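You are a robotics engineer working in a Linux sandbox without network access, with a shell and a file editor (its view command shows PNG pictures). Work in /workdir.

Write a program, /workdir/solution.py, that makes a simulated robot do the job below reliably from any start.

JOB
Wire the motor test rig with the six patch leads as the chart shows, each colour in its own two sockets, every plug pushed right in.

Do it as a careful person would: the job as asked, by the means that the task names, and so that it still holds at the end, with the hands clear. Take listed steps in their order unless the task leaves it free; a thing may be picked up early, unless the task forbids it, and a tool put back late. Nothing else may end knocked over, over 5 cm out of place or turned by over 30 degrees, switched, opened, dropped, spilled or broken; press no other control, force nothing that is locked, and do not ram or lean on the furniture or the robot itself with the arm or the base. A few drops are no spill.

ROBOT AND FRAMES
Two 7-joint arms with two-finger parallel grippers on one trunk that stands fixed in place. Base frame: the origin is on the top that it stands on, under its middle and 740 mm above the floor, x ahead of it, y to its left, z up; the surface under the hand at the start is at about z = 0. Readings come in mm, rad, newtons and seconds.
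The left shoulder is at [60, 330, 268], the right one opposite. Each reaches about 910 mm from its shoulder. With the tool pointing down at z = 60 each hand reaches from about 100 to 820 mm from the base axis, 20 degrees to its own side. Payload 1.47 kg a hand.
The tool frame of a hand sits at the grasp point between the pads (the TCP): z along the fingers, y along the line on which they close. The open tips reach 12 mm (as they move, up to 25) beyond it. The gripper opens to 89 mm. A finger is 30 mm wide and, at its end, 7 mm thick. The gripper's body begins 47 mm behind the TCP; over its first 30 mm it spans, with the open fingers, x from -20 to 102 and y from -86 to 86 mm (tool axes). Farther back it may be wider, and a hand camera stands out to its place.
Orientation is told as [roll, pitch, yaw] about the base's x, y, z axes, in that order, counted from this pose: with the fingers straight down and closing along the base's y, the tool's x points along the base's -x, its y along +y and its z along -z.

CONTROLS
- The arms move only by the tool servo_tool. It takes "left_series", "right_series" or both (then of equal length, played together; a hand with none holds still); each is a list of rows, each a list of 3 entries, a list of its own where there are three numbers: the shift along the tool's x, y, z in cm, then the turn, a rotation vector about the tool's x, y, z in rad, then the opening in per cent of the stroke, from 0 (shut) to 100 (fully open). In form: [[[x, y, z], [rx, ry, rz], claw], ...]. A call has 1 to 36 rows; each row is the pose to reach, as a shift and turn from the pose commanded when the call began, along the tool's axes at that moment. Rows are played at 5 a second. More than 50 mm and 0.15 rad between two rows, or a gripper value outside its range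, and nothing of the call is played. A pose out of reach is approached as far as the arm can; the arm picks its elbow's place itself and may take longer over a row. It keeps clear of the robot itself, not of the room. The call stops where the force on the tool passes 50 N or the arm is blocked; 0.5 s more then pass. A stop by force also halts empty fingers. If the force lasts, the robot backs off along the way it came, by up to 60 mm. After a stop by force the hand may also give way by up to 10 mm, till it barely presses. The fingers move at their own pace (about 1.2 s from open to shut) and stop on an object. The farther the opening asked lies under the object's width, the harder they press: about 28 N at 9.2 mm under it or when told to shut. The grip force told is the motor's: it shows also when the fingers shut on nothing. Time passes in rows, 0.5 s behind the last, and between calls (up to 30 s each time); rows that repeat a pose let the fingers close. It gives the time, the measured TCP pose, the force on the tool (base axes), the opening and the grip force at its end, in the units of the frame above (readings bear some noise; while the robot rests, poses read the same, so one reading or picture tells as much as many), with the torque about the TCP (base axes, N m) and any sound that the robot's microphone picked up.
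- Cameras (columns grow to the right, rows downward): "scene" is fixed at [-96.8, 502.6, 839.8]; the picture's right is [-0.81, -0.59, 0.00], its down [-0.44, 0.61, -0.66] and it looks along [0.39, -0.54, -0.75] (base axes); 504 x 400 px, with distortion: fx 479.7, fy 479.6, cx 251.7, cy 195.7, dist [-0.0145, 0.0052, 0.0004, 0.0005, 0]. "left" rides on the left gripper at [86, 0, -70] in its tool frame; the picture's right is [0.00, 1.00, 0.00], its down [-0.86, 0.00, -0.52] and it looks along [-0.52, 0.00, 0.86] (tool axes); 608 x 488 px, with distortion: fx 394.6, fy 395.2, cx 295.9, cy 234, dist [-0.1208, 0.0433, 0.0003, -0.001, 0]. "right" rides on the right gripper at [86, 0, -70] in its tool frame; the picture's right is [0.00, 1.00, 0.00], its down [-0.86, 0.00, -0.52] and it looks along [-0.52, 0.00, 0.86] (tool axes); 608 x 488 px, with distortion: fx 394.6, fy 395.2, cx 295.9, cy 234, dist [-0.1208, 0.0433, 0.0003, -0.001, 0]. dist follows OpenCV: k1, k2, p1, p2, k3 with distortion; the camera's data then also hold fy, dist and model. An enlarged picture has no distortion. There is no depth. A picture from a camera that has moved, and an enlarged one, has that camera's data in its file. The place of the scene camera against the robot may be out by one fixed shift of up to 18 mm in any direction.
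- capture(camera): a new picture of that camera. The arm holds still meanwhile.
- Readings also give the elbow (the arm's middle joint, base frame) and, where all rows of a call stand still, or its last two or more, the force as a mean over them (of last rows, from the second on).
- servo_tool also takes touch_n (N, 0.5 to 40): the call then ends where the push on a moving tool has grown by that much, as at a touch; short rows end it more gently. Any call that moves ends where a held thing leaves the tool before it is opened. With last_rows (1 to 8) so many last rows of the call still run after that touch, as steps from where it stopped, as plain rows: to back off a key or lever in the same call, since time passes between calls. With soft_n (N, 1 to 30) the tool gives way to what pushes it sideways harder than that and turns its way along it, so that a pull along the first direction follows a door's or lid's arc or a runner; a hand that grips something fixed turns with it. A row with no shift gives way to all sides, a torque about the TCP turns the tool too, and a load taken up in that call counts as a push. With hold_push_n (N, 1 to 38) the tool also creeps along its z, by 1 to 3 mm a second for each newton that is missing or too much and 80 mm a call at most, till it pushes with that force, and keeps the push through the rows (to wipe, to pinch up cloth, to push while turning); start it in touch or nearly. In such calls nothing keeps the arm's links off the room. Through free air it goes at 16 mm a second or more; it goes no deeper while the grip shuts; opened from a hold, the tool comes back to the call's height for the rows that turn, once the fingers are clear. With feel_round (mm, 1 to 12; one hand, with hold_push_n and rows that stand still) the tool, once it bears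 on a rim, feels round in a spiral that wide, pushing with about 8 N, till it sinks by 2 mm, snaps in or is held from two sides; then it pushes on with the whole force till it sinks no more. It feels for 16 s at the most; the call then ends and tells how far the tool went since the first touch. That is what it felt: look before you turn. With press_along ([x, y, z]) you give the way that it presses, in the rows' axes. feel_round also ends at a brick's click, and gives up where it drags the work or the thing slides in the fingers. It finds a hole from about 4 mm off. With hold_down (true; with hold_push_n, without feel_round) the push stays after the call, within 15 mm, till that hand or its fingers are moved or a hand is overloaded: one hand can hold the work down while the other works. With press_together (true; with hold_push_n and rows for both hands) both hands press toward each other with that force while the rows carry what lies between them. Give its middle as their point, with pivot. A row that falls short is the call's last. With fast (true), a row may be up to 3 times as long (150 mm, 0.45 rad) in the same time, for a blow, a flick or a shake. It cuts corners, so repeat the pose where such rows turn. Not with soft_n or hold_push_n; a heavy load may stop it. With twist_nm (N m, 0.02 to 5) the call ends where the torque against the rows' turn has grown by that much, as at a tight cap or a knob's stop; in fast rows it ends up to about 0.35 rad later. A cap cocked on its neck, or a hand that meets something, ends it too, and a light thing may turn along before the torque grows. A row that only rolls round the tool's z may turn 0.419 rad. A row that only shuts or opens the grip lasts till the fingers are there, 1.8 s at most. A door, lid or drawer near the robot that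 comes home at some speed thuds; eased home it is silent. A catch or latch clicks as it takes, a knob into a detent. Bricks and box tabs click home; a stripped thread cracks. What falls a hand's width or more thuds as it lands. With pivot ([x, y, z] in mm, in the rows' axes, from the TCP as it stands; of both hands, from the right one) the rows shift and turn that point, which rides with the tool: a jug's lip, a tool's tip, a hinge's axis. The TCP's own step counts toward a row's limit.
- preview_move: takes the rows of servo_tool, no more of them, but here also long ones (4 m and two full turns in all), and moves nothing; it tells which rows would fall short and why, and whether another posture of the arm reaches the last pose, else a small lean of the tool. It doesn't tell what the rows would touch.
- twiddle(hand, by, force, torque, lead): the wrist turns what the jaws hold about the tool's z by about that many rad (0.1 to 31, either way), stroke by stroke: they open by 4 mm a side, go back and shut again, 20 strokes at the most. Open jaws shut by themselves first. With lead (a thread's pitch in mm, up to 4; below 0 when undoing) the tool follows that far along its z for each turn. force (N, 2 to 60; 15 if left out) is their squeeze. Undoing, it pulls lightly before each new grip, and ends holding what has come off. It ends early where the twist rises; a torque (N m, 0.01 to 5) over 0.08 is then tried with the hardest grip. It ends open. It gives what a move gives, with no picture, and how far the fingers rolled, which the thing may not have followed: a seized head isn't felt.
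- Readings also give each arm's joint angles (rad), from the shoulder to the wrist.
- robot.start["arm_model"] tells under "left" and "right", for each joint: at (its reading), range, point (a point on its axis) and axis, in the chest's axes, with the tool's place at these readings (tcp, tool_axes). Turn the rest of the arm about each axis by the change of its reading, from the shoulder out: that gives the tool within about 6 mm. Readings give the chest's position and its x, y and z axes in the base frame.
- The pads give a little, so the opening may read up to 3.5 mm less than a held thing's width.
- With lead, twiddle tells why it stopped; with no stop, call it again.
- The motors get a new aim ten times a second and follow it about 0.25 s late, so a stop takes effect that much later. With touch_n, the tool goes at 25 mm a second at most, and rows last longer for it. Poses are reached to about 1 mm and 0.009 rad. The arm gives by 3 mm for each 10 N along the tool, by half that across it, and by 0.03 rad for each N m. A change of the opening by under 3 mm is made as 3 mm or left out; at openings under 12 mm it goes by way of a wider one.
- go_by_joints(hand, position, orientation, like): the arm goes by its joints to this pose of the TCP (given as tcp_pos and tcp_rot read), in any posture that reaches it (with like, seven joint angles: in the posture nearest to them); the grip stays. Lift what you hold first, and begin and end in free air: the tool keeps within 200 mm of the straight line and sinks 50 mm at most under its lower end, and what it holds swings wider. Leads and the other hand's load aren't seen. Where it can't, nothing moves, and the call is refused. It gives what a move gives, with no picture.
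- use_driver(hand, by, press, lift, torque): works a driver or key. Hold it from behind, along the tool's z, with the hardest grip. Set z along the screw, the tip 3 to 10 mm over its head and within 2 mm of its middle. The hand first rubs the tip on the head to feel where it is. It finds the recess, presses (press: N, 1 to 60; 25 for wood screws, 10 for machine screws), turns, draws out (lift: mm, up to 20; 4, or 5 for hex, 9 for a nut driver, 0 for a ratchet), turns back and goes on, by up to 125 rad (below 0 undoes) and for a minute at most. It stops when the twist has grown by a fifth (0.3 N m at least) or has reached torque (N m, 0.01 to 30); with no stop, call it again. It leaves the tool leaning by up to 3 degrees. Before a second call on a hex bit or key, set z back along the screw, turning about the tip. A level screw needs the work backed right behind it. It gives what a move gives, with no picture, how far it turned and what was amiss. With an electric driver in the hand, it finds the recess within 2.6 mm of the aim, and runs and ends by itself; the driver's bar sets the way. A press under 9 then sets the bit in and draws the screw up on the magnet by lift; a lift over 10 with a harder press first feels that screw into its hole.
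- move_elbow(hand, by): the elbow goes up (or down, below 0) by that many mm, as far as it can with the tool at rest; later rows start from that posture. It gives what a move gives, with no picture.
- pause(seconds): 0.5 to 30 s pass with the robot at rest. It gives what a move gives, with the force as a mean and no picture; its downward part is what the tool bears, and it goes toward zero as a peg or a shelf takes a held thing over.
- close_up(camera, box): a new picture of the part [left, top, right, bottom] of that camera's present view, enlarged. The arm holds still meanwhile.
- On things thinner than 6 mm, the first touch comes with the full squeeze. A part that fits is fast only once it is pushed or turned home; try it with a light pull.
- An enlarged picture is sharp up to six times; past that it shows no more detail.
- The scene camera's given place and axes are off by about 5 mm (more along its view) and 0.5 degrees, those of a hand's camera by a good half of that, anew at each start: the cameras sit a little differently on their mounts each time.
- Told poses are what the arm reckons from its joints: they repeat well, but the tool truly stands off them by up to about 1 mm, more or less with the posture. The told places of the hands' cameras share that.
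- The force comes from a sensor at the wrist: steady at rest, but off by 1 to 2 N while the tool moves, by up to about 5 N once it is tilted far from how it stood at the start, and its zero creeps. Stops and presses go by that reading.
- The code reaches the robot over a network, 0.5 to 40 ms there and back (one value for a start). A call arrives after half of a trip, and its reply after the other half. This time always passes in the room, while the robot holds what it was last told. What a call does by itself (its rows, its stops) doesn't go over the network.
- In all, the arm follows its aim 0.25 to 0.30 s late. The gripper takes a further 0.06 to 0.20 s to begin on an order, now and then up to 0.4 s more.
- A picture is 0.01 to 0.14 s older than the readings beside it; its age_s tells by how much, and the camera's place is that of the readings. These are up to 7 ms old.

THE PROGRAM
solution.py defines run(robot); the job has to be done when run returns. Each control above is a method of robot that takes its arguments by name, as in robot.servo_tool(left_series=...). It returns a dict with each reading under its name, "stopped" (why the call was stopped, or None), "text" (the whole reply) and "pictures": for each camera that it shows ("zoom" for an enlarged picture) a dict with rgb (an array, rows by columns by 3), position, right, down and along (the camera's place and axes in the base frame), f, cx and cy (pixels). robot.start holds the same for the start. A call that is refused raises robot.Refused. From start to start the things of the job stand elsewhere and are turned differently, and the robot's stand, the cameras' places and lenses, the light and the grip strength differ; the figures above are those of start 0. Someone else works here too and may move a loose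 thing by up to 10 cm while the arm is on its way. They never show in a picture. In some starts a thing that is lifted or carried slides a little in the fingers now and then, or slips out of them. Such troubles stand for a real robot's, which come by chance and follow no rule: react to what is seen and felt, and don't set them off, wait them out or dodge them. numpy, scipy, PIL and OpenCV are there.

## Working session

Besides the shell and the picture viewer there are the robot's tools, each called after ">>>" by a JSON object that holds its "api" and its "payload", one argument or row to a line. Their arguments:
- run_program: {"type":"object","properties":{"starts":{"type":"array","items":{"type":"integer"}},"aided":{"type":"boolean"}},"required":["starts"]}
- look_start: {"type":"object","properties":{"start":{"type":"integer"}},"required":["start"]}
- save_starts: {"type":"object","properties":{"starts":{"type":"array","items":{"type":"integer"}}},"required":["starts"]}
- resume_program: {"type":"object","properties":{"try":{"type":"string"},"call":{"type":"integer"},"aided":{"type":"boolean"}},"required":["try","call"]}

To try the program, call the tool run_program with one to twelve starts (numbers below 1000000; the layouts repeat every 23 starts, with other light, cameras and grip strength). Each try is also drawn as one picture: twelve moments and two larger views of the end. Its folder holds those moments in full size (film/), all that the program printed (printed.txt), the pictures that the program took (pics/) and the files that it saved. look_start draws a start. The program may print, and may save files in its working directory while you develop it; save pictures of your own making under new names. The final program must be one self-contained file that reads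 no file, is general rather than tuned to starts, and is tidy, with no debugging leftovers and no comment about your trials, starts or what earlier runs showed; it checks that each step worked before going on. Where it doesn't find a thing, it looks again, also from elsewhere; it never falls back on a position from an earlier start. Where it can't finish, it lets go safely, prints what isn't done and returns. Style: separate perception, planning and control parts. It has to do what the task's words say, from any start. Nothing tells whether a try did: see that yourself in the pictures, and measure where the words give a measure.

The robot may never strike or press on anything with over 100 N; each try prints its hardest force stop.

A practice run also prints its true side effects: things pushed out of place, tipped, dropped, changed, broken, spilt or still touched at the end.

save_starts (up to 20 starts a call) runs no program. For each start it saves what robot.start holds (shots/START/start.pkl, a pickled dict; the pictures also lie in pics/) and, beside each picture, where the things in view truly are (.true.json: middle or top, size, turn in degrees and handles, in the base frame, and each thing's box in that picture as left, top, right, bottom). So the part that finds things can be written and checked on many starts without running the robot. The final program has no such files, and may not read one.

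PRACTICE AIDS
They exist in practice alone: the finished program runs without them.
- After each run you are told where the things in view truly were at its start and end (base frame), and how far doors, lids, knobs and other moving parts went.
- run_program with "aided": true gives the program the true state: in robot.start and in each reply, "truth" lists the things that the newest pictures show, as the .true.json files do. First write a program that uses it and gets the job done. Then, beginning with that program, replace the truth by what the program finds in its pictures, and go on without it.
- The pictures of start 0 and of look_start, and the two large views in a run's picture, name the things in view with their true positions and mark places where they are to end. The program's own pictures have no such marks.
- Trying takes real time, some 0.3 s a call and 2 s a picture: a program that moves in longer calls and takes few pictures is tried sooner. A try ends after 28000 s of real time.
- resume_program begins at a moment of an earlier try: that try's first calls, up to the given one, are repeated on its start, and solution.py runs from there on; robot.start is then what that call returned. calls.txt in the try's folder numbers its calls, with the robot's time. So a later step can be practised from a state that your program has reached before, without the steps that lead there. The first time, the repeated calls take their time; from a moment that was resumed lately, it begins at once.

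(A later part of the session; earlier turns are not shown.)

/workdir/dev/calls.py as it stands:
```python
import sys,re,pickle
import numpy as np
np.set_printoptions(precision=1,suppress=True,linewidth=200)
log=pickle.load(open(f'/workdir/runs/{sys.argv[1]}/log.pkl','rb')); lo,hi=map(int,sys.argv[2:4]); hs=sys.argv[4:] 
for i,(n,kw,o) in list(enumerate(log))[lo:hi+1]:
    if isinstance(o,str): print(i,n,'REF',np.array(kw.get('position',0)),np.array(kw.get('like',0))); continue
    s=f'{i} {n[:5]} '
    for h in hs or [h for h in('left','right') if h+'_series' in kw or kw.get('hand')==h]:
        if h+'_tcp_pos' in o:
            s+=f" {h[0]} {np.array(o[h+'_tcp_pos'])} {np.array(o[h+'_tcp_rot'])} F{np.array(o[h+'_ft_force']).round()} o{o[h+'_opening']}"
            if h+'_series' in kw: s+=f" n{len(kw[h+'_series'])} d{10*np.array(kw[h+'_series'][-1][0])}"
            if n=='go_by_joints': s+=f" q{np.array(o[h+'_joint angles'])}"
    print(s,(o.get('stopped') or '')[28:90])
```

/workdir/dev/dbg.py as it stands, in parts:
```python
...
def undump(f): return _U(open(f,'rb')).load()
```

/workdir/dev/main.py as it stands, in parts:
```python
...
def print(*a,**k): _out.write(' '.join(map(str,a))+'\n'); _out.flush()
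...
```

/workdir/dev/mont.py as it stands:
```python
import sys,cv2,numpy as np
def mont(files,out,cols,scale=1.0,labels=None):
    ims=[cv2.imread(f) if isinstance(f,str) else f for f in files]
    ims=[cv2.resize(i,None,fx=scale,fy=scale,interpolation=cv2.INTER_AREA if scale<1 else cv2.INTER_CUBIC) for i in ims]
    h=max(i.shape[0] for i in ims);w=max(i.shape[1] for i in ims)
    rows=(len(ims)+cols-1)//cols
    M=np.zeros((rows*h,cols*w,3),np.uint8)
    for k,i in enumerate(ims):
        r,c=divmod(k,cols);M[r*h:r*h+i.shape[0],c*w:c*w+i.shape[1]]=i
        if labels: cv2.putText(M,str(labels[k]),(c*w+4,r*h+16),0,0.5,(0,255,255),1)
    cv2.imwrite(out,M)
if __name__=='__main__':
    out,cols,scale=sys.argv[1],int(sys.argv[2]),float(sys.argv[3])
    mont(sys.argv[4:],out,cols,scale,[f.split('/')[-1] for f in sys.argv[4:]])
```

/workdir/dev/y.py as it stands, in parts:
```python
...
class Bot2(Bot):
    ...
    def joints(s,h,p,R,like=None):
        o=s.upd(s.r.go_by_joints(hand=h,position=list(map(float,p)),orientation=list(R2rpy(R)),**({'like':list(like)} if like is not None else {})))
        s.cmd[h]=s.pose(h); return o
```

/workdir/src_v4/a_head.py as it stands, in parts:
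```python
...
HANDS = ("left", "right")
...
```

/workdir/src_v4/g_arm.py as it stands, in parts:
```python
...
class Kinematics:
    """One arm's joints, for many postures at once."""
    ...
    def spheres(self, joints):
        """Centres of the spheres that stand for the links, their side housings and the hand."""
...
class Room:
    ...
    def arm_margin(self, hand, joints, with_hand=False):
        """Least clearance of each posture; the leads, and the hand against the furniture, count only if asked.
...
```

View /workdir/view/a.png

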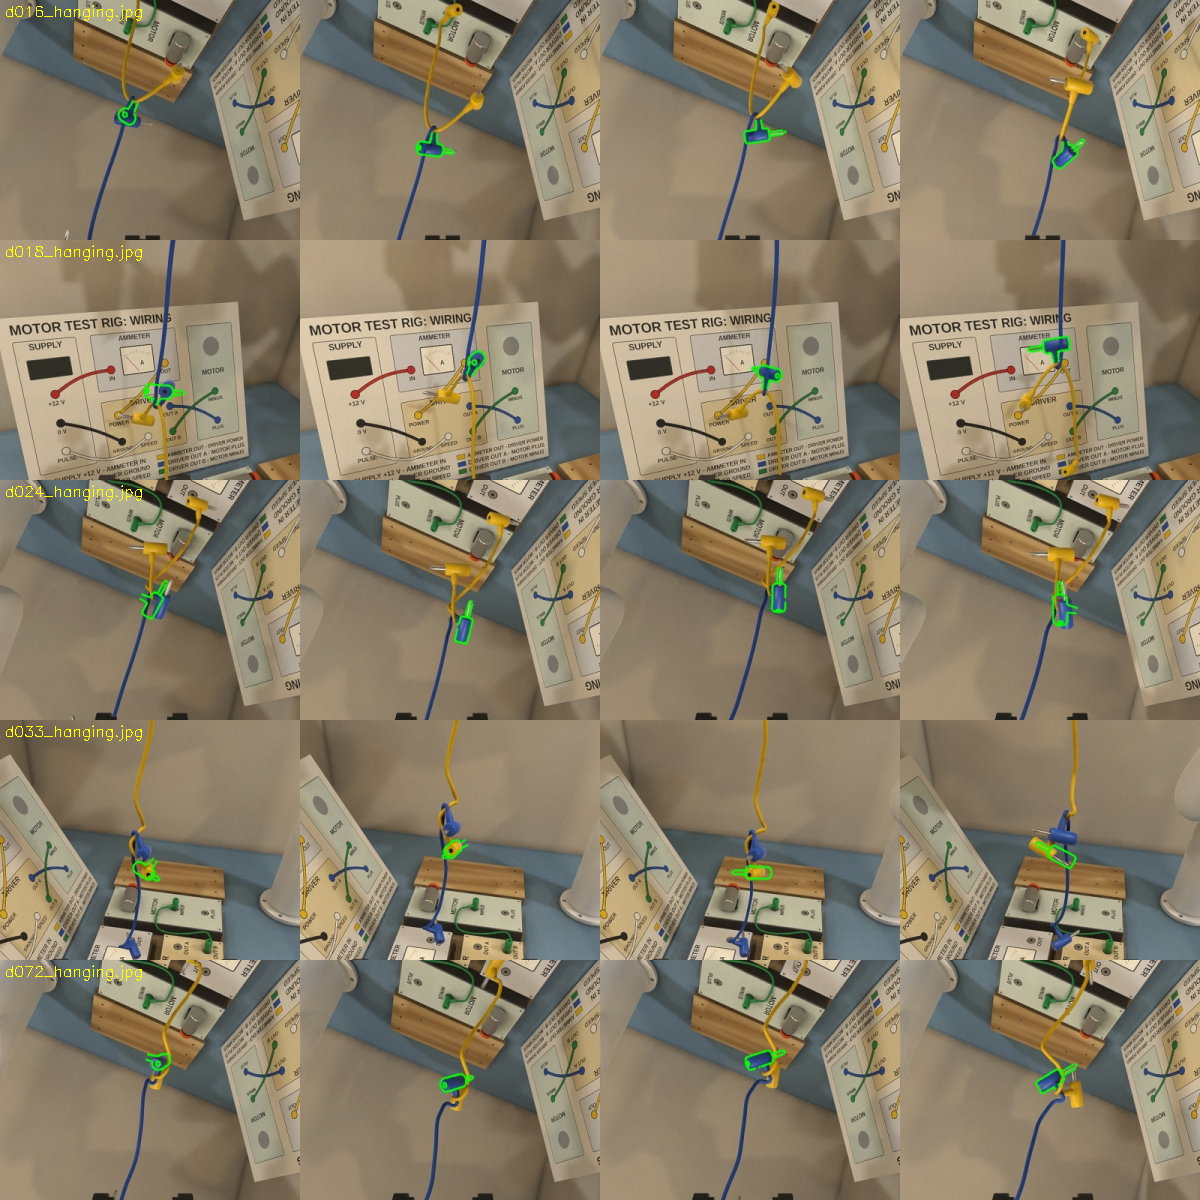

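```bash
cd /workdir; R=runs/038_start49; python3 dev/mont.py view/a.png 1 1 $R/d013_measure.jpg $R/d014_measure.jpg $R/d028_measure.jpg; python3 dev/show.py 038_start49 1823 3000 | cut -c1-200; python3 dev/show.py 034_start3 | grep -E 'blue|yellow' | cut -c1-170 | head -20
```

```text
1823/3276s hanging blue [18 -11 -100] d078 t56 b43 s0.69; slow plan_catch 7; catch 1.5  slant 20 [-0.9 -0. -0.3]; nearer [-0.2 -1.6 -0.3] 2 d079 t56 b43 s0.77; sh 11; descent 1.0 12 1; dep 4.6; stood 
1890/3377s search blue -69,-53 .54 []
1899/3387s standing blue d080 [-78 -154 49] t2 b-0 s0.72; g0.11; lift blue right plug 1.0 ; sh 12
1921/3426s hanging blue [26 -5. -107] d081 t133 b26 s0.63; catch 2.2  slant 35 [-0.8 -0. -0.5]; nearer [-0.5 1.6 -0.5] 2 d082 t134 b27 s0.76; sh 11; descent 7.4 9 11; slow plan_descent 6; dep 4.0; sto
1967/3514s Setback: the blue plug is not home in OUT A; inspect 3.7 [-0.1 -1.5] d083 t1 b1 s0.55; dep 5.2; stood 10; IN blue PLUS; press -0.3; SEATED PLUS 9
2019/3575s standing blue d084 [-32 -52 53] t0 b0 s0.68; g0.08; lift blue right plug 0.4 ; sh 12; inspect 3.6 [-0.2 -0.0] d086 t2 b-2 s0.51; dep 6.0; stood 9.7; IN blue OUT A; press 2.1
2066/3640s Setback: the blue plug is not home in OUT A
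2077/3651s standing blue d087 [-31 -52 53] t1 b-0 s0.68; g0.52; lift blue right plug 1.1 ; sh 12
2095/3683s search blue -56,-43 .74 []
2104/3692s standing blue d089 [-78 -154 50] t1 b1 s0.75; g0.04; lift blue right plug 0.8 ; sh 12
2126/3729s hanging blue [0. -31 -81] d091 t116 b30 s0.51; catch 1.9  slant 20 [-0.9 -0. -0.3]; nearer [-0.5 0.3 -0.6] 2 d092 t118 b29 s0.63; sh 12; descent 1.4 16 1; dep 0.5; feel 10 [-1.37 0.33] [-1.
2175/3822s Setback: the blue plug is not home in OUT A; inspect 1.0 [-2.2 -0.5] d093 t4 b-3 s0.55; dep 5.3; stood 11; IN blue PLUS; press -0.4; SEATED PLUS 9
2226/3880s standing blue d094 [-31 -52 56] t1 b1 s0.70; g0.17; lift blue right plug 0.4 ; sh 12; inspect 1.5 [0.8 -1.1] d095 t1 b-0 s0.54; dep 6.0; stood 9.9; IN blue OUT A; press 2.3
2272/3941s Setback: the blue plug is not home in OUT A
2283/3952s standing blue d096 [-31 -52 54] t1 b1 s0.71; g0.06; lift blue right plug 0.3 ; sh 11
2301/3982s search blue -41,-47 .74 []
2310/3992s standing blue d098 [-77 -154 50] t1 b1 s0.76; g0.04; lift blue right plug 0.7 ; sh 11
2336/4040s search yellow | blue 102,-370 .72 136,-250 .63 []
2346/4057s measure blue d100 [102 -365 25] t93 b23 s0.73; g-
2355/4071s measure blue d101 [134 -251 17] t121 b36 s0.65; g-; lift blue right pinch 2.3 ; sh 11
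2377/4116s hanging blue [27 -8. -98] d103 t123 b25 s0.47; catch 2.9  slant 20 [-0.9 -0. -0.3]; REFUSED go_by_joints it found no way there; nothing moved; nearer [0.0 0.0 -0.6] 5 d104 t125 b28 s0.61; s
2412/4192s hanging blue [0. -24 -126] d105 t86 b54 s0.72; catch 1.0  slant 20 [-0.9 -0. -0.3]; nearer [0.7 0.9 -0.7] 0 d106 t85 b54 s0.71; sh 11; descent 2.1 13 2; dep 6.3; stood 11; IN blue PLUS; pre
2502/4317s Setback: the blue plug is not home in OUT A
2513/4329s standing blue d108 [-31 -52 57] t0 b0 s0.65; g0.04; lift blue right plug 0.6 ; sh 11; inspect 1.2 [0.7 6.0] d110 t5 b-5 s0.42; dep 11; stood 11; IN blue OUT A; press -4.1
2545/4382s Setback: there is no plug in OUT A
2550/4387s search blue -48,-39 .68 []
2559/4397s standing blue d111 [-78 -153 50] t2 b2 s0.74; g0.08; lift blue right plug 1.3 ; sh 12
2582/4440s hanging blue [-18 26 -95] d112 t139 b41 s0.61; slow plan_catch 19; catch 5.5  slant 20 [-0.9 -0. -0.3]; REFUSED go_by_joints it found no way there; nothing moved; REFUSED go_by_joints it fo
2613/4516s END 8 checked 0 sim 4533 real 8255 cpu 1176
77/118s search red -105,348 .73 106,348 .68 | black 149,230 .65 -9,273 .65 | white -144,300 .72 42,277 .71 | yellow -165,-257 .77 25,-286 .57 | blue -82,-323 .80 13,-273 
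191/287s search yellow -165,-257 .77 28,-291 .59 | blue -83,-323 .78 15,-273 .73 | green 5,-359 .80 207,-344 .67 [blue>yellow]
201/303s measure blue d006 [13 -274 39] t44 b1 s0.81; g1.3; lift blue right plug 2.6 ; sh 12
225/342s hanging blue [26 6. -112] d008 t70 b-66 s0.56; slow plan_catch 6; catch 3.6  slant 62 [0.2 -0.8 0.4]; nearer [-3.9 2.2 -1.9] 2 d009 t72 b-68 s0.35
235/371s Setback: the blue plug doesn't hang where it should
256/399s hanging blue [7. -17 -113] d010 t64 b-59 s0.48; catch 3.4  slant 35 [0.4 -0.8 0.2]; nearer [3.3 -1.3 0.9] 2 d011 t65 b-61 s0.43; sh 12; descent 2.1 16 21; dep 0.
314/569s search blue -22,-94 .68 []
323/577s standing blue d012 [-32 -52 49] t2 b-1 s0.15
323/577s Setback: there is no blue plug to be seen in OUT A
334/590s standing blue d013 [-32 -52 51] t1 b-0 s0.16
339/593s search blue -22,-94 .72 []
348/603s measure blue d014 [-22 -91 47] t83 b-35 s0.76; g3.91; lift blue right plug 4.4 ; sh 12
370/640s hanging blue [20 28 -106] d016 t109 b67 s0.29
370/640s Setback: no plug is to be seen on the hanging blue lead
390/678s hanging blue [24 -20 -107] d017 t117 b52 s0.45; catch 1.0  slant 35 [-0.8 -0. -0.5]; nearer [-0.6 3.5 0.4] 1 d018 t118 b51 s0.63; sh 0.0
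426/742s hanging blue [-24 -9. -105] d019 t121 b47 s0.56; catch 1.3  slant 20 [-0.9 -0. -0.3]; nearer [0.7 -2.8 -0.2] 3 d020 t119 b47 s0.56; sh 4.2
461/803s hanging blue [-1. -24 -104] d021 t65 b49 s0.33
461/803s Setback: no plug is to be seen on the hanging blue lead
482/841s hanging blue [17 18 -105] d022 t119 b49 s0.46; catch 1.1  slant 20 [-0.9 -0. -0.3]; nearer [-1.3 -1.5 -1.6] 3 d023 t118 b49 s0.52; sh 12; descent 3.3 11 1
499/891s Setback: the left hand fell 5 mm and 0.00 rad short: None; descent 1.2 6 1; dep 4.3; stood 7.0; IN blue PLUS
```

View /workdir/view/a.png

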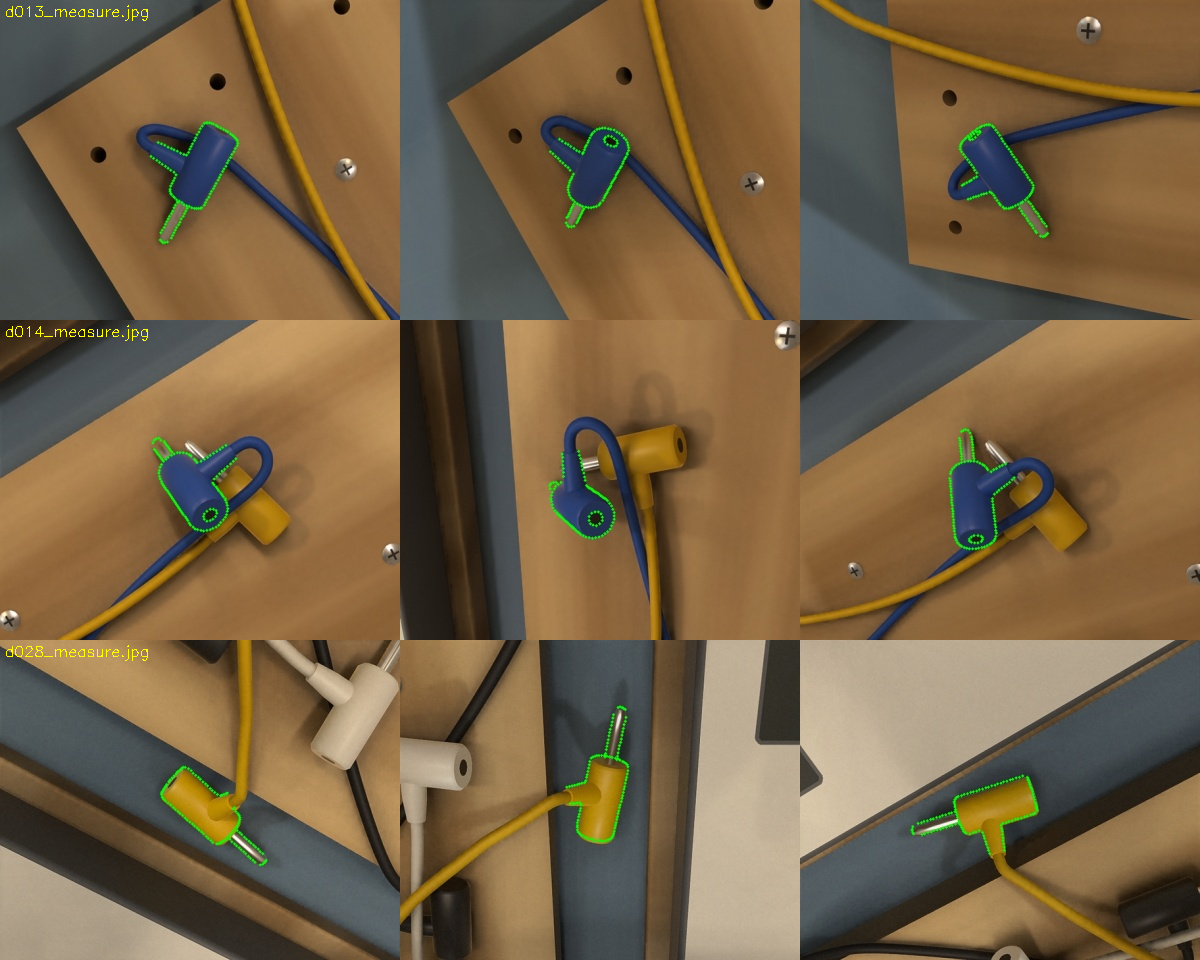

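```bash
cd /workdir; for s in 47 50 55 56 60 61 62 64 66; do echo "== $s"; python3 dev/show.py 038_start$s | grep -E 'Setback' | sed -E 's/;.*//; s/Setback: //; s/the commanded pose.*//' | cut -c1-120 | tr '\n' '|' | cut -c1-1100; echo; done; cat dev/stops.py
```

```text
== 47
276/502s the left hand fell 133 mm and 0.49 rad short: stopped in row 6 (left hand): the held thing left the tool|338/626s the left hand can't turn the lead|564/952s there is no plug in OUT|928/1509s the black plug is not home in 0 V|966/1580s there is no plug in 0 V|1043/1720s the black plug is not home in GROUND|1119/1836s the pin didn't go into the socket|1186/1942s something stops the fingers 5 mm too high|1263/2077s the pin didn't go into the socket|1264/2078s the lead slipped out of the fingers|1367/2228s the red plug is not home in IN|

== 50
144/287s the pin didn't go into the socket|477/833s no way to take the hanging green plug|697/1191s there is no plug in OUT|697/1191s the left hand can't turn the lead|697/1191s the left hand can't turn the lead|769/1302s the right arm has no way to get there|769/1302s the right arm has no way to get there|769/1302s the right arm has no way to get there|769/1302s the right arm has no way to get there|1022/1711s the black plug is not home in GROUND|1114/1834s the black plug is not home in GROUND|

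== 55
274/463s no way to take the hanging blue plug|476/785s the right hand fell 29 mm and 0.48 rad short: stopped in row 4 (right hand): the arm was blocked (forearm on so|827/1324s the black plug is not home in GROUND|922/1454s the black plug is not home in GROUND|

== 56
218/400s the pin didn't go into the socket|292/496s the fingers shut to 10 mm|347/591s the left arm has no way to the plug|846/1409s the right hand fell 9 mm and 0.02 rad short: None|846/1409s the right hand fell 5 mm and 0.02 rad short: None|912/1547s the black plug doesn't hang where it should|

== 60
363/609s something stops the fingers 10 mm too high|676/1119s the blue plug is not home in OUT A|734/1200s the blue plug is not home in OUT A|819/1345s the pin didn't go into the socket|833/1368s the pin didn't go into the socket|945/1539s the blue plug is not home in OUT A|1006/1619s the blue plug is not home in OUT A|1565/2539s the pin didn't go into the socket|

== 61
302/595s the right arm has no room to go on|411/812s the pin didn't go into the socket|492/958s no way to press the plug in OUT B|732/1356s the left hand fell 14 mm and 0.19 rad short: stopped in row 12 (left hand): the held thing left the tool|1048/1851s the left arm has no way to the plug|

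== 62
474/856s something stops the fingers 6 mm too high|757/1323s the pin didn't go into the socket|1038/1728s the black plug is not home in GROUND|1099/1811s the black plug is not home in GROUND|1157/1898s the left arm has no way to the plug|1222/2015s the pin didn't go into the socket|1262/2067s the black plug is not home in GROUND|

== 64
791/1316s the right hand fell 7 mm and 0.01 rad short: None|

== 66
222/438s no way to press the plug in OUT B|243/472s the pin didn't go into the socket|921/1498s the left arm has no way to get there|

import sys,re,pickle,collections
import numpy as np
run=sys.argv[1]
for k in sys.argv[2:]:
    log=pickle.load(open(f'/workdir/runs/{run}_start{k}/log.pkl','rb')); out=[]
    for i,(n,kw,o) in enumerate(log):
        if isinstance(o,str): out.append((i,n,'REFUSED '+o[:70])); continue
        s=o.get('stopped')
        if s and not (kw.get('touch_n') and 'touch' in s): out.append((i,n+str([x for x in kw if 'series' not in x and n=='servo_tool']),re.sub(r'[\d.]+','#',s)[:90]))
    g=collections.defaultdict(list)
    for i,n,s in out: g[n,s].append(i)
    for (n,s),v in g.items(): print(k,n,s,v[:8],len(v))
```

```bash
cd /workdir; python3 dev/stops.py 038 47 49 50 55 60 64 66 | grep -v touch_n | cut -c1-220; for s in 47 49 50 55 60 64 66; do grep -n -i -E "force stop|50 N" runs/038_start$s/calls.txt | head -4 | cut -c1-200; done; head -5 runs/038_start66/calls.txt | cut -c1-200
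```

```text
47 servo_tool['hold_push_n', 'feel_round', 'press_along'] stopped in row # (right hand): it sank and bears again, or is held from two sides; the com [176, 749, 878, 1021, 1397] 5
47 servo_tool[] stopped in row # (left hand): the held thing left the tool; the commanded pose is now the  [278, 1265] 2
47 servo_tool[] stopped in row # (left hand): the force on the tool passed its limit at # N (the readings  [927] 1
47 servo_tool['hold_push_n', 'feel_round', 'press_along'] stopped in row # (left hand): it sank and bears again, or is held from two sides; the comm [957] 1
47 servo_tool[] stopped in row # (right hand): the force on the tool passed its limit at # N (the readings [1040, 1366] 2
49 servo_tool['hold_push_n', 'feel_round', 'press_along'] stopped in row # (left hand): it sank and bears again, or is held from two sides; the comm [198, 484, 1564, 2144, 2604] 5
49 servo_tool[] stopped in row # (right hand): the held thing left the tool; the commanded pose is now the [1163] 1
49 servo_tool['hold_push_n', 'feel_round', 'press_along'] stopped in row # (right hand): it sank and bears again, or is held from two sides; the com [1523, 1622] 2
49 servo_tool[] stopped in row # (left hand): the force on the tool passed its limit at # N (the readings  [1966] 1
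49 servo_tool[] stopped in row # (right hand): the force on the tool passed its limit at # N (the readings [2065, 2497] 2
49 go_by_joints REFUSED it found no way there; nothing moved [2381, 2585, 2587] 3
50 servo_tool['hold_push_n', 'feel_round', 'press_along'] stopped in row # (left hand): it sank and bears again, or is held from two sides; the comm [197, 328, 1357] 3
50 servo_tool['hold_push_n', 'feel_round', 'press_along'] stopped in row # (right hand): it sank and bears again, or is held from two sides; the com [364, 516, 990, 1197] 4
50 servo_tool[] stopped in row # (left hand): the arm was blocked (arm near the other arm); the commanded  [689] 1
50 servo_tool[] stopped in row # (right hand): the arm was blocked (arm near the other arm); the commanded [690] 1
50 servo_tool[] stopped in row # (left hand): the force on the tool passed its limit at # N (the readings  [1113] 1
55 servo_tool['hold_push_n', 'feel_round', 'press_along'] stopped in row # (right hand): it sank and bears again, or is held from two sides; the com [314, 811] 2
55 servo_tool[] stopped in row # (right hand): the arm was blocked (forearm on something outside); the com [478, 484] 2
55 servo_tool[] stopped in row # (right hand): the force on the tool passed its limit at # N (the readings [826] 1
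55 servo_tool['hold_push_n', 'feel_round', 'press_along'] stopped in row # (left hand): it sank and bears again, or is held from two sides; the comm [892] 1
60 servo_tool['hold_push_n', 'feel_round', 'press_along'] stopped in row # (left hand): it sank and bears again, or is held from two sides; the comm [138] 1
60 servo_tool['hold_push_n', 'feel_round', 'press_along'] stopped in row # (right hand): it sank and bears again, or is held from two sides; the com [180, 875, 1227, 1518] 4
60 go_by_joints REFUSED it found no way there; nothing moved [468] 1
60 servo_tool[] stopped in row # (right hand): the force on the tool passed its limit at # N (the readings [730] 1
64 servo_tool['hold_push_n', 'feel_round', 'press_along'] stopped in row # (right hand): it sank and bears again, or is held from two sides; the com [168, 294, 677] 3
64 servo_tool['hold_push_n', 'feel_round', 'press_along'] stopped in row # (left hand): it sank and bears again, or is held from two sides; the comm [333] 1
64 servo_tool[] stopped in row # (left hand): the force on the tool passed its limit at # N (the readings  [577] 1
66 servo_tool[] stopped in row # (right hand): the force on the tool passed its limit at # N (the readings [281] 1
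66 servo_tool['hold_push_n', 'feel_round', 'press_along'] stopped in row # (right hand): it sank and bears again, or is held from two sides; the com [543] 1
66 servo_tool['hold_push_n', 'feel_round', 'press_along'] stopped in row # (left hand): it sank and bears again, or is held from two sides; the comm [667, 762] 2
1 2.3 s go_by_joints
2 3.9 s go_by_joints
3 4.8 s pause
4 4.8 s capture
5 7.3 s go_by_joints
```

```bash
cd /workdir; python3 dev/calls.py 038_start64 570 580 left | cut -c1-190; python3 dev/calls.py 038_start66 275 283 right | cut -c1-190;  python3 dev/calls.py 038_start47 918 928 left | cut -c1-190; python3 dev/calls.py 038_start50 684 697 | cut -c1-250; python3 dev/calls.py 038_start55 474 485 right| cut -c1-250
```

```text
570 servo  l [ 298.6 -162.6  219.6] [-0.   0.  -1.6] F[-0. -0.  0.] o0.0 n1 d[0. 0. 0.] 
571 servo  l [ 297.9 -163.1  107.1] [-0.   0.  -1.6] F[-0. -0.  0.] o0.0 n6 d[ -0.3   0.  112.5] 
572 servo  l [ 298.6 -162.9   95.1] [ 0.  -0.  -1.6] F[ 0. -1.  1.] o0.0 n15 d[ 0.6  0.4 21. ] ): the force on the tool changed by as much as was asked; the 
573 servo  l [ 298.7 -163.2   95.1] [ 0.  -0.  -1.6] F[-1.  0.  4.] o0.0 n1 d[-0.1  0.2  2.2] 
574 servo  l [ 298.9 -163.4   95.1] [ 0.  -0.  -1.6] F[-1.  0.  8.] o0.0 n1 d[ 0.2 -0.1  3.1] 
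575 servo  l [ 299.4 -164.    95.1] [ 0.  -0.  -1.6] F[-2.  2. 13.] o0.0 n1 d[ 0.3 -0.1  2.9] 
576 servo  l [ 299.1 -163.7   94.2] [ 0.  -0.  -1.6] F[-1.  2. 14.] o0.0 n1 d[ 1.1 -0.6  2.2] 
577 servo  l [ 298.6 -162.4   89.8] [ 0.  -0.  -1.6] F[-0.  0.  2.] o0.0 n1 d[ 0.8 -0.3  2.5] : the force on the tool passed its limit at 50 N (the readings
578 servo  l [ 298.8 -162.9   89.6] [ 0.  -0.  -1.6] F[-1.  1.  6.] o0.0 n1 d[0.3 0.1 3.1] 
579 servo  l [ 299.  -163.1   89.6] [ 0.  -0.  -1.6] F[-2.  3. 12.] o0.0 n1 d[ 0.8 -0.3  3.5] 
580 servo  l [ 298.7 -162.2   89.7] [ 0.  -0.  -1.6] F[-0. -2.  4.] o0.0 n1 d[ 1.3 -0.6 -4.3] 
275 servo  r [ 195.4 -220.7   99. ] [0.  0.3 1. ] F[-1. -2. 11.] o0.0 n1 d[-0.2  0.1  2.3] 
276 servo  r [ 195.6 -220.5   98.8] [0.  0.3 1. ] F[-2. -2. 16.] o0.0 n1 d[ 0.1 -0.1  2. ] 
277 servo  r [ 195.4 -220.4   98.7] [0.  0.3 1. ] F[-1. -3. 19.] o0.0 n1 d[0.8 0.3 1.3] 
278 servo  r [ 195.5 -220.6   98.7] [0.  0.3 1. ] F[-1. -1. 20.] o0.0 n1 d[ 0.7 -0.1  1.1] 
279 servo  r [ 194.5 -222.1   95.3] [0.  0.3 1. ] F[ 0.  1. 11.] o0.0 n1 d[0.3 0.2 1.1] 
280 servo  r [ 194.8 -221.5   93.6] [0.  0.3 1. ] F[ 1.  0. 16.] o0.0 n1 d[-1.7  0.1  3.1] 
281 servo  r [ 193.6 -223.1   94.2] [0.  0.4 1. ] F[ 0. -0.  0.] o0.0 n1 d[ 1.6 -0.2 -5.4] ): the force on the tool passed its limit at 50 N (the reading
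282 servo  r [ 193.9 -222.3   93.8] [0.  0.4 1. ] F[-2. -3.  8.] o0.0 n1 d[-1.2  0.   3.3] 
283 servo  r [ 193.9 -222.3   93.7] [0.  0.3 1. ] F[-2. -6. 18.] o0.0 n1 d[0.3 0.2 3.2] 
918 go_by  l [301.3 139.6 219.9] [ 0.  -0.  -1.6] F[ 0.  1. -0.] o19.6 q[ 0.9 -0.6 -0.2  2.6 -0.1  1.1  2.4] 
919 servo  l [301.3 139.6 219.8] [ 0.   0.  -1.6] F[ 0.  1. -0.] o0.0 n1 d[0. 0. 0.] 
920 servo  l [301.5 139.5 107.5] [-0.   0.  -1.6] F[ 0.  1. -0.] o0.0 n6 d[ -0.2   0.4 112.6] 
921 servo  l [302.5 138.6  95.7] [-0.   0.  -1.6] F[ 0.  1. -0.] o0.0 n15 d[-0.3  0.3 21.3] ): the force on the tool changed by as much as was asked; the 
922 servo  l [303.3 138.1  95.7] [-0.   0.  -1.6] F[-0.  1.  4.] o0.0 n1 d[-0.1  0.2  2.4] 
923 servo  l [303.7 138.2  95.5] [ 0.  -0.  -1.6] F[-2.  3. 12.] o0.0 n1 d[ 0.1 -0.2  2.6] 
924 servo  l [303.5 138.1  95.4] [ 0.  -0.  -1.6] F[-1.  3. 13.] o0.0 n1 d[ 0.6 -1.   1.3] 
925 servo  l [302.8 138.2  94.3] [ 0.  -0.  -1.6] F[-1.  2. 15.] o0.0 n1 d[ 0.8 -0.6  1.9] 
926 servo  l [302.6 138.5  92.7] [ 0.  -0.  -1.6] F[-1.  2. 15.] o0.0 n1 d[ 0.5 -0.4  2.1] 
927 servo  l [302.9 138.7  92.6] [ 0.  -0.  -1.6] F[-0.  2.  3.] o0.0 n1 d[ 0.4 -0.5  2.8] : the force on the tool passed its limit at 50 N (the readings
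928 servo  l [302.7 138.8  93.3] [ 0.  -0.  -1.6] F[ 0.  1. -0.] o0.0 n1 d[ 0.2 -0.2 -1.2] 
684 servo  l [251.6 -81.4 137.8] [ 0.1 -0.4 -0. ] F[-0.  0. -0.] o11.6 n14 d[ 20.5 -53.3  47.7] r [382.7 -43.3 148.9] [0.  0.6 1.3] F[-1.  0.  1.] o11.6 n14 d[45.5 -9.4 44.2] 
685 servo  l [253.4 -95.7 120.9] [ 0.1 -0.4 -0. ] F[-1.  1. -0.] o11.6 n2 d[  4.9 -15.5  14.3] r [383.1 -57.4 132.1] [0.  0.6 1.3] F[-1.  1.  1.] o11.6 n2 d[ 1.  -4.7 21.2] 
686 servo  r [383.3 -57.   90.1] [0.  0.6 1.3] F[-1.  0.  1.] o11.6 n3 d[-24.5  -0.8  34.1] 
687 servo  r [383.4 -57.4  82.3] [0.  0.6 1.3] F[-1.  0.  1.] o11.6 n12 d[-10.   -0.5  14.2] ): the force on the tool changed by as much as was asked; the 
688 servo  r [383.2 -57.9  80.5] [0.  0.6 1.3] F[-3. -1.  2.] o11.6 n1 d[-1.   0.   1.6] 
689 servo  r [383.2 -57.9  80.5] [0.  0.6 1.3] F[-1.  0.  1.] o11.6 n1 d[-0.7  0.4  2.2] : the arm was blocked (arm near the other arm); the commanded 
690 servo  r [383.2 -57.9  80.5] [0.  0.6 1.3] F[-1.  1.  1.] o11.6 n1 d[-1.3 -0.1  2.1] ): the arm was blocked (arm near the other arm); the commanded
691 servo  r [383.2 -57.9  80.5] [0.  0.6 1.3] F[-0.  1.  1.] o20.8 n1 d[0. 0. 0.] 
692 servo  r [383.  -58.1 210.8] [0.  0.6 1.3] F[-0.  1.  1.] o20.8 n6 d[  75.     0.8 -106.2] 
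693 go_by  r [378.3 -45.1 294.5] [ 0.1 -0.1  2.1] F[-1.  0.  1.] o20.8 q[ 0.9 -0.1 -0.2  2.   0.   1.4  1.8] 
694 go_by  r [380.4 -67.3 219.9] [0.  0.  2.6] F[-1.  1.  0.] o20.8 q[ 0.9 -0.2 -0.2  2.2 -0.1  1.1  1.3] 
695 servo  r [380.6 -67.2 220.4] [0.  0.  2.6] F[-1.  1.  1.] o0.0 n1 d[0. 0. 0.] 
696 servo  r [379.7 -67.9 107. ] [0.  0.  2.6] F[-1. -0.  0.] o0.0 n6 d[  0.2   0.5 112.7] 
697 servo  r [381.  -68.   87.1] [-0.  -0.   2.6] F[-0.  1.  0.] o0.0 n14 d[ 0.9 -0.4 20.4] 
474 close  
475 go_by  r [ 294.1 -189.2  136.3] [0.  0.3 2.1] F[-0.  0. -2.] o11.6 q[-1.8  0.5  2.6  2.8 -0.7  1.1  2.3] 
476 go_by  r [ 294.1 -189.2  136.3] [0.  0.3 2.1] F[-0.  1. -2.] o11.6 q[-1.8  0.5  2.6  2.8 -0.7  1.1  2.3] 
477 servo  r [ 311.9 -191.4  113.3] [0.  0.4 1.6] F[-0.  1. -1.] o11.6 n5 d[  1.6 -14.3  25.3] 
478 servo  r [ 314.2 -203.5  111.5] [-0.   0.1  1.6] F[-0.  0. -1.] o11.6 n8 d[26.6  0.4 30.2] ): the arm was blocked (forearm on something outside); the com
479 servo  r [ 298.5 -183.5  111.9] [-0.   0.1  1.6] F[-0.  0. -1.] o11.6 n3 d[-20.   14.9  -2. ] 
480 servo  r [ 299.2 -183.4   88.5] [-0.   0.1  1.6] F[0. 0. 0.] o11.6 n8 d[-3.5  0.2 36.3] ): the force on the tool changed by as much as was asked; the 
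481 servo  r [ 299.2 -183.5   88.4] [-0.   0.1  1.6] F[-0.  0. -1.] o19.6 n1 d[0. 0. 0.] 
482 servo  r [ 299.1 -183.2   91.7] [-0.   0.1  1.6] F[-0.  0. -1.] o19.6 n1 d[ 0.3 -0.  -3. ] 
483 servo  r [ 299.1 -183.3   91.6] [-0.   0.1  1.6] F[-0.  0. -1.] o43.6 n1 d[0. 0. 0.] 
484 servo  r [ 300.3 -185.1  153.7] [-0.   0.1  1.6] F[-0.  1. -1.] o43.6 n6 d[  10.1   -0.7 -105.2] ): the arm was blocked (forearm on something outside); the com
485 servo  r [ 300.3 -185.1  153.7] [-0.   0.1  1.6] F[-0.  0. -1.] o17.6 n1 d[0. 0. 0.] 
```

```bash
cd /workdir; cat src/g_arm.py
```

```text
# ======================================================================
# Planning: the arms' kinematics and the room round them
# ======================================================================

CAMERA_PLACE = np.array([86.0, 0.0, -70.0])
CAMERA_AXES = np.column_stack([[0, 1, 0], unit([-0.856, 0, -0.517]), unit([-0.517, 0, 0.856])])
FINGER_HALF_WIDTH, FINGER_THICKNESS = 15.0, 7.0


def finger_reach(opening):
    """How far the finger ends stand beyond the TCP."""
    return float(np.interp(opening, [0, 12, 25, 53, 89], [24.2, 24.8, 24.6, 21.7, 11.8]))


def hand_boxes(opening):
    """The gripper as boxes in the tool's axes: x from, x to, y from, y to, z from, z to."""
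    gap, end = opening / 2, finger_reach(opening)
    finger = [(-15, 15, gap, gap + FINGER_THICKNESS, end - 39, end),
              (-8, 8, gap, gap + 13.5, end - 39, end - 9),
              (-14, 14, gap + 3, gap + 19, -47, end - 39),
              (-7, 7, gap + 15, gap + 32, -47, end - 48),
              (-7, 7, gap + 30, 0.68 * gap + 56, -62, -36)]
    mirrored = [(x0, x1, -y1, -y0, z0, z1) for x0, x1, y0, y1, z0, z1 in finger]
    body = [(-22, 31, -54, 54, -77, -47), (-36, 37, -54, 54, -160, -77), (-56, -30, -30, 30, -121, -83),
            (74, 97, -13, 13, -88, -65), (85, 109, -13, 13, -100, -78)]
    return np.array(finger + mirrored + body, float)


@functools.cache
def hand_points(opening, spacing=12.0):
    """Points along the edges and end faces of the gripper's boxes."""
    points = []
    for box in hand_boxes(opening):
        size = spacing * (1.0 if box[5] > -45 else 2.0)
        ticks = [np.linspace(box[2 * i], box[2 * i + 1], int(np.ceil((box[2 * i + 1] - box[2 * i]) / size)) + 1)
                 for i in range(3)]
        inside = grid(*ticks)
        faces = (inside == box[0::2]) | (inside == box[1::2])
        points.append(inside[(faces.sum(1) >= 2) | (inside[:, 2] == box[5])])
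    return np.vstack(points)


class Kinematics:
    """One arm's joints, for many postures at once."""

    def __init__(self, start, hand):
        model, chest = start["arm_model"][hand], np.array(start["chest position"], float)
        axes = np.array(start["chest axes"], float)
        self.rest, self.limits = np.array(model["at"]), np.array(model["range"])
        self.points, self.axes = np.array(model["point"]) @ axes + chest, unit(np.array(model["axis"]) @ axes)
        self.tcp, self.tool = np.array(model["tcp"]) @ axes + chest, (np.array(model["tool_axes"]) @ axes).T
        self.crosses = [np.cross(np.eye(3), axis) for axis in self.axes]
        self.shoulder, self.sense = self.points[0], np.sign(self.axes[0, 2])

    def forward(self, joints):
        """TCPs, tool frames, and a point on and the direction of each joint's axis."""
        frame, shift = np.tile(np.eye(3), (len(joints), 1, 1)), np.zeros((len(joints), 3))
        points, axes = np.empty((2, len(joints), 7, 3))
        change = (joints - self.rest)[..., None, None]
        for i, cross in enumerate(self.crosses):
            points[:, i], axes[:, i] = frame @ self.points[i] + shift, frame @ self.axes[i]
            frame = frame @ (np.eye(3) + np.sin(change[:, i]) * cross + (1 - np.cos(change[:, i])) * (cross @ cross))
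            shift = points[:, i] - frame @ self.points[i]
        return frame @ self.tcp + shift, frame @ self.tool, points, axes

    def approach(self, joints, poses, rounds):
        """Least joint motion toward the poses, as the servo makes it; and the error before the last round."""
        frames = frames_of(poses)
        for _ in range(rounds):
            tcp, tool, points, axes = self.forward(joints)
            error = np.hstack([(poses[..., :3] - tcp) / 300,
                               Rotation.from_matrix(frames @ tool.swapaxes(1, 2)).as_rotvec()])
            rates = np.concatenate([np.cross(axes, tcp[:, None] - points) / 300, axes], -1)
            change = (rates @ np.linalg.solve(rates.swapaxes(1, 2) @ rates + 1e-3 * np.eye(6), error[..., None]))[..., 0]
            joints = joints + change * np.minimum(1, 0.6 / (np.abs(change).max(1, keepdims=True) + 1e-9))
        return joints, np.linalg.norm(error, axis=1)

    def postures(self, poses, present):
        """Various postures that reach the poses, and the number of the pose that each belongs to."""
        seeds = np.array([(-swivel, 0.1, swivel, 1.9, wrist, 1.1, 0.0)
                          for swivel in (-1.4, -0.7, 0.0, 0.7, 1.4) for wrist in (-1.5, 0.0, 1.5)])
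        bearing = heading(poses[:, :3] - 250 * frames_of(poses)[:, :, 2] - self.shoulder)
        joints = seeds + (self.sense * bearing)[:, None, None] * np.eye(7)[0]
        joints = np.concatenate([joints, np.tile(present, (len(poses), 1, 1))], 1)
        numbers = np.repeat(np.arange(len(poses)), joints.shape[1])
        joints, wanted = joints.reshape(-1, 7), poses[numbers]
        spin = Rotation.from_matrix(self.forward(joints)[1].swapaxes(1, 2) @ frames_of(wanted)).as_quat()
        joints[:, 6] += self.sense * 2 * np.arctan2(spin[:, 2], spin[:, 3])
        joints, error = self.approach(joints, wanted, 12)
        joints[:, 0::2] = wrap(joints[:, 0::2])
        good = (error < 0.003) & (self.joint_margin(joints) > 0)
        joints, numbers = joints[good], numbers[good]
        _, first = np.unique(np.c_[numbers, np.round(joints / 0.35)], axis=0, return_index=True)
        return joints[first], numbers[first]

    def joint_margin(self, joints):
        """Distance, as mm, from the joints' limits, a stretched elbow, an upper arm laid far back, and a wrist that is
        locked or bent the other way."""
        free = np.minimum(joints - self.limits[:, 0], self.limits[:, 1] - joints).min(-1)
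        unlocked = np.hypot(joints[..., 5], np.minimum(np.abs(joints[..., 1]), np.abs(np.cos(joints[..., 4]))))
        return 250 * (np.minimum.reduce([free, joints[..., 3] - 0.45, joints[..., 1] + 1.35, unlocked - 0.08,
                                         joints[..., 5] + 0.6]) - 0.04)

    LINK_RADII = np.array([66, 66, 62, 56, 60, 62, 58, 56, 56, 50, 48, 50, 58, 50, 46, 62, 54, 30, 24, 34, 34], float)
    TOOL_SPHERES = np.array([(0, 0, -255), (0, 0, -185), (0, 0, -110), (0, 0, -55), (90, 0, -82), (0, 0, 2),
                             (0, 50, -18), (0, -50, -18)], float)
    SHOULDER, UPPER_ARM, FOREARM, WRIST, WHOLE = slice(0, 1), slice(0, 5), slice(8, 10), 12, slice(None)
    WRIST_AND_HAND, TOOL, HAND = slice(-10, None), slice(-8, None), slice(-6, None)

    def spheres(self, joints):
        """Centres of the spheres that stand for the links, their side housings and the hand."""
        tcp, tool, points, axes = self.forward(joints)
        shoulder, upper, elbow, wrist = (points[:, i] for i in (0, 2, 3, 4))
        rise, forearm = upper - shoulder, axes[:, 4] * ((elbow - wrist) * axes[:, 4]).sum(-1, keepdims=True)
        links = [shoulder, shoulder + 65 * axes[:, 1], shoulder + 0.3 * rise + 55 * axes[:, 1],
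                 shoulder + 0.45 * rise, shoulder + 0.8 * rise, elbow + 18 * axes[:, 3], elbow - 55 * axes[:, 3],
                 wrist + 0.8 * forearm - 55 * axes[:, 3], wrist + 0.78 * forearm, wrist + 0.55 * forearm,
                 wrist + 0.3 * forearm - 20 * axes[:, 5], wrist - 55 * axes[:, 5], wrist]
        return np.concatenate([np.stack(links, 1), self.TOOL_SPHERES @ tool.swapaxes(1, 2) + tcp[:, None]], 1)

    @classmethod
    def apart(cls, centres, part, other_centres, other_part):
        """Least clearance between two parts, of one arm or of both, for each posture."""
        a, b = centres[:, part], other_centres[:, other_part]
        squares = (a ** 2).sum(-1)[:, :, None] + (b ** 2).sum(-1)[:, None] - 2 * a @ b.swapaxes(1, 2)
        return (np.sqrt(np.maximum(squares, 0)) - cls.LINK_RADII[part, None] - cls.LINK_RADII[other_part]).min((1, 2))


def segment_distance(points, a, b):
    along = np.clip((points - a) @ (b - a) / ((b - a) @ (b - a) + 1e-9), 0, 1)
    return np.linalg.norm(points - a - along[..., None] * (b - a), axis=-1)


class Room:
    """Clearances from the furniture and from the robot itself; `joints` holds both arms' present postures."""

    POST = [((0, 0, 0), (0, 0, 70), 52), ((55, 0, 90), (-90, 0, 90), 40),
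            ((-24, 0, 100), (-165, 0, 720), 24), ((-165, 0, 720), (-60, 0, 980), 60)]
    LEAD_HEIGHT = 25.0

    def __init__(self, rig, kinematics, joints):
        self.rig, self.kinematics, self.joints = rig, kinematics, joints
        self.lead = None  # the room taken by a lead that hangs from a hand: two ends and a radius
        self.refused = {hand: [] for hand in HANDS}  # postures that the robot wouldn't go to
        self.chart = Chart(rig.to_base([135.0, 0.0, 0.0]), rig.place[2], half_width=290.0)
        self.columns = {hand: [(lifted(k.shoulder, 0), k.shoulder, 50), (lifted(k.shoulder, -50),) * 2 + (82,)]
                        for hand, k in kinematics.items()}

    def with_posture(self, hand, joints):
        """The room as it would be with one arm in another posture."""
        room = copy.copy(self)
        room.joints = {**self.joints, hand: joints}
        return room

    def furniture_distance(self, points):
        """Distance from the table, the blocks on it, the chart and the walls; below zero inside them."""
        local = self.rig.to_local(points)
        x, y, z = local[..., 0], local[..., 1], local[..., 2]
        distance = np.minimum.reduce([z, y - SIDE_WALL_Y, BACK_WALL_X - x, self.chart.distance(points)])
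        for x0, x1, y0, y1, top in BLOCKS:
            block = corner_distance(np.maximum(x0 - x, x - x1), np.maximum(y0 - y, y - y1), z - top)
            distance = np.minimum(distance, block)
        return distance

    def stand_distance(self, points, hands=HANDS):
        """Distance from the robot's post and the arms' columns."""
        capsules = self.POST + [capsule for hand in hands for capsule in self.columns[hand]]
        return np.min([segment_distance(points, np.array(a, float), np.array(b, float)) - r for a, b, r in capsules], 0)

    def is_open_ground(self, eye, point):
        """Whether a point is one where a lead can lie, with neither the chart nor the robot's stand before it."""
        local = self.rig.to_local(point)
        sight = np.linspace(point, eye, 80)
        return bool(not within(TRAY, local) and not within(NEIGHBOURS[0], local) and not within(MOTOR, local, -6)
                    and SIDE_WALL_Y < local[1] and local[0] < BACK_WALL_X and self.stand_distance(sight).min() > 0
                    and not self.chart.hides(eye, point))

    def arm_margin(self, hand, joints, with_hand=False):
        """Least clearance of each posture; the leads, and the hand against the furniture, count only if asked.

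        With the elbow behind and the wrist above the shoulder the robot doesn't keep to a posture; that counts too."""
        arm, other = self.kinematics[hand], other_hand(hand)
        centres, radii = arm.spheres(joints), arm.LINK_RADII
        fixed = np.minimum(self.furniture_distance(centres), self.stand_distance(centres, [other]))
        fixed[:, 8:] = np.minimum(fixed[:, 8:], self.stand_distance(centres[:, 8:], [hand]))
        fixed[:, arm.HAND] += -self.LEAD_HEIGHT if with_hand else np.inf
        if with_hand and self.lead:
            fixed = np.minimum(fixed, segment_distance(centres, *self.lead[:2]) - self.lead[2])
        elevation = np.arcsin(unit(centres[:, arm.WRIST] - arm.shoulder)[:, 2])
        beside = self.kinematics[other].spheres(self.joints[other][None])
        return np.minimum.reduce([
            (fixed - radii).min(1), arm.joint_margin(joints), 250 * np.maximum(joints[:, 1] + 0.9, 0.92 - elevation),
            arm.apart(centres, arm.WRIST_AND_HAND, centres, arm.UPPER_ARM),
            arm.apart(centres, arm.HAND, centres, arm.FOREARM), arm.apart(centres, arm.WHOLE, beside, arm.SHOULDER) - 62,
            arm.apart(centres, arm.WHOLE, beside, arm.WHOLE) - (25 if with_hand else 15)])

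    def refusal_costs(self, hand, joints):
        """The cost of postures that are like one that the robot has refused."""
        return 6.0 * sum(np.abs(joints - refused)[:, :6].max(1) < 0.4 for refused in self.refused[hand])

    def arms_apart(self, postures):
        """Clearance between the arms; `postures` holds as many for the one hand as for the other."""
        left, right = (self.kinematics[hand].spheres(postures[hand]) for hand in HANDS)
        return Kinematics.apart(left, Kinematics.WHOLE, right, Kinematics.WHOLE)

    def robot_hides(self, hand, joints, eyes, points):
        """For each posture of an arm and its camera's place: which of the points lie behind a part of the robot."""
        arm, other = self.kinematics[hand], other_hand(hand)
        still = list(zip(self.kinematics[other].spheres(self.joints[other][None])[0], arm.LINK_RADII))
        for a, b, radius in self.POST + [column[0] for column in self.columns.values()]:
            count = int(np.linalg.norm(np.subtract(b, a)) / radius) + 2
            still += [(centre, radius) for centre in np.linspace(a, b, count)]
        centres = np.concatenate([arm.spheres(joints)[:, :12], np.tile([c for c, _ in still], (len(joints), 1, 1))], 1)
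        radii = np.r_[arm.LINK_RADII[:12], [r for _, r in still]]
        sights, offsets = points - eyes[:, None], centres - eyes[:, None]
        along = np.clip(unit(sights) @ offsets.swapaxes(1, 2), 0, np.linalg.norm(sights, axis=-1, keepdims=True))
        beside = (offsets ** 2).sum(-1)[:, None] - 2 * along * (unit(sights) @ offsets.swapaxes(1, 2)) + along ** 2
        return (beside < radii ** 2).any(-1)
```

```bash
cd /workdir/dev; cat > x.py <<'EOF'
from dbg import *
d='/workdir/runs/038_start55'; log=pickle.load(open(d+'/log.pkl','rb'))
room=undump(sorted(glob.glob(d+'/plan_descent*'))[2])[0]
print(log[478][2]['text'][:400])
for i in (440,450,460,470,477,478,479,480,483,484):
    o=log[i][2]; q={h:np.array(o[h+'_joint angles']) for h in HANDS if h+'_joint angles' in o}
    if 'right' not in q: continue
    room.joints.update(q); print(i,q['right'],o['right_elbow'],room.arm_margin('right',q['right'][None]), room.joints['left'])
S=room.kinematics['right'].spheres(np.array(log[478][2]['right_joint angles'])[None])[0]
print(np.c_[S,Kinematics.LINK_RADII].round())
EOF
python3 x.py
```

```text
clock: 790.4
left_tcp_pos: [248.1, 565.0, 563.5]
left_tcp_rot: [0.169, 0.085, -1.126]
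left_ft_force: [-0.5, 0.1, 0.5]
left_torque: [-0.05, -0.07, -0.02]
left_opening: 0.0
left_finger_force: 22.7
left_joint angles: [-0.918, -0.449, 0.012, 1.503, 0.005, 1.897, 1.105]
left_elbow: [11.9, 266.0, 554.9]
right_tcp_pos: [314.2, -203.5, 111.5]
right_tcp_rot: [-0.002, 0.096, 1.58]
right_ft_force: [-0.1, 0.2
440 [-1.56 -0.09  1.86  2.3   0.38  1.22  0.6 ] [109.9, -287.4, 558.0] [18.27] [ 0.31  0.42  0.9   2.15 -0.48  0.76  2.04]
450 [-1.56 -0.09  1.86  2.3   0.38  1.22  0.6 ] [109.9, -287.4, 558.0] [14.97] [ 0.    0.17  1.23  1.99 -0.17  1.11 -2.88]
460 [-1.56 -0.09  1.86  2.3   0.38  1.22  0.6 ] [109.9, -287.4, 558.0] [28.41] [ 0.22  0.43  1.    2.15 -0.5   0.81 -2.66]
470 [-1.85  0.55  2.64  2.76 -0.65  1.11  2.31] [53.0, -446.0, 542.0] [46.37] [ 0.    0.33  0.11  1.34  0.31  1.94 -0.27]
477 [-1.88  0.3   2.57  2.64 -0.48  1.06  2.6 ] [73.0, -380.9, 561.0] [103.08] [-0.92 -0.45  0.01  1.5   0.01  1.9   1.1 ]
478 [-1.76  0.64  2.24  2.77 -0.7   1.    2.61] [73.0, -485.1, 522.0] [2.28] [-0.92 -0.45  0.01  1.5   0.01  1.9   1.1 ]
479 [-1.71  0.63  2.28  2.77 -0.66  0.99  2.67] [79.9, -479.0, 525.1] [9.01] [-0.92 -0.45  0.01  1.5   0.01  1.9   1.1 ]
480 [-1.68  0.56  2.21  2.8  -0.69  0.89  2.68] [87.9, -462.0, 532.9] [24.02] [-0.92 -0.45  0.01  1.5   0.01  1.9   1.1 ]
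483 [-1.68  0.57  2.22  2.8  -0.69  0.9   2.68] [87.0, -464.9, 532.2] [22.01] [-0.92 -0.45  0.01  1.5   0.01  1.9   1.1 ]
484 [-1.77  0.7   2.42  2.71 -0.58  1.14  2.63] [62.1, -492.1, 518.1] [-0.75] [-0.92 -0.45  0.01  1.5   0.01  1.9   1.1 ]
[[  60. -330.  268.   66.]
 [ 124. -342.  268.   66.]
 [ 104. -392.  338.   62.]
 [  45. -408.  373.   56.]
 [  34. -468.  455.   60.]
 [  64. -471.  530.   62.]
 [ 100. -525.  496.   58.]
 [ 188. -471.  504.   56.]
 [ 164. -426.  525.   56.]
 [ 197. -373.  477.   50.]
 [ 250. -325.  426.   48.]
 [ 323. -273.  366.   50.]
 [ 276. -246.  363.   58.]
 [ 313. -179.  365.   50.]
 [ 314. -186.  295.   46.]
 [ 314. -193.  220.   62.]
 [ 314. -199.  166.   54.]
 [ 315. -286.  201.   30.]
 [ 314. -204.  109.   24.]
 [ 264. -203.  129.   34.]
 [ 364. -202.  129.   34.]]
```

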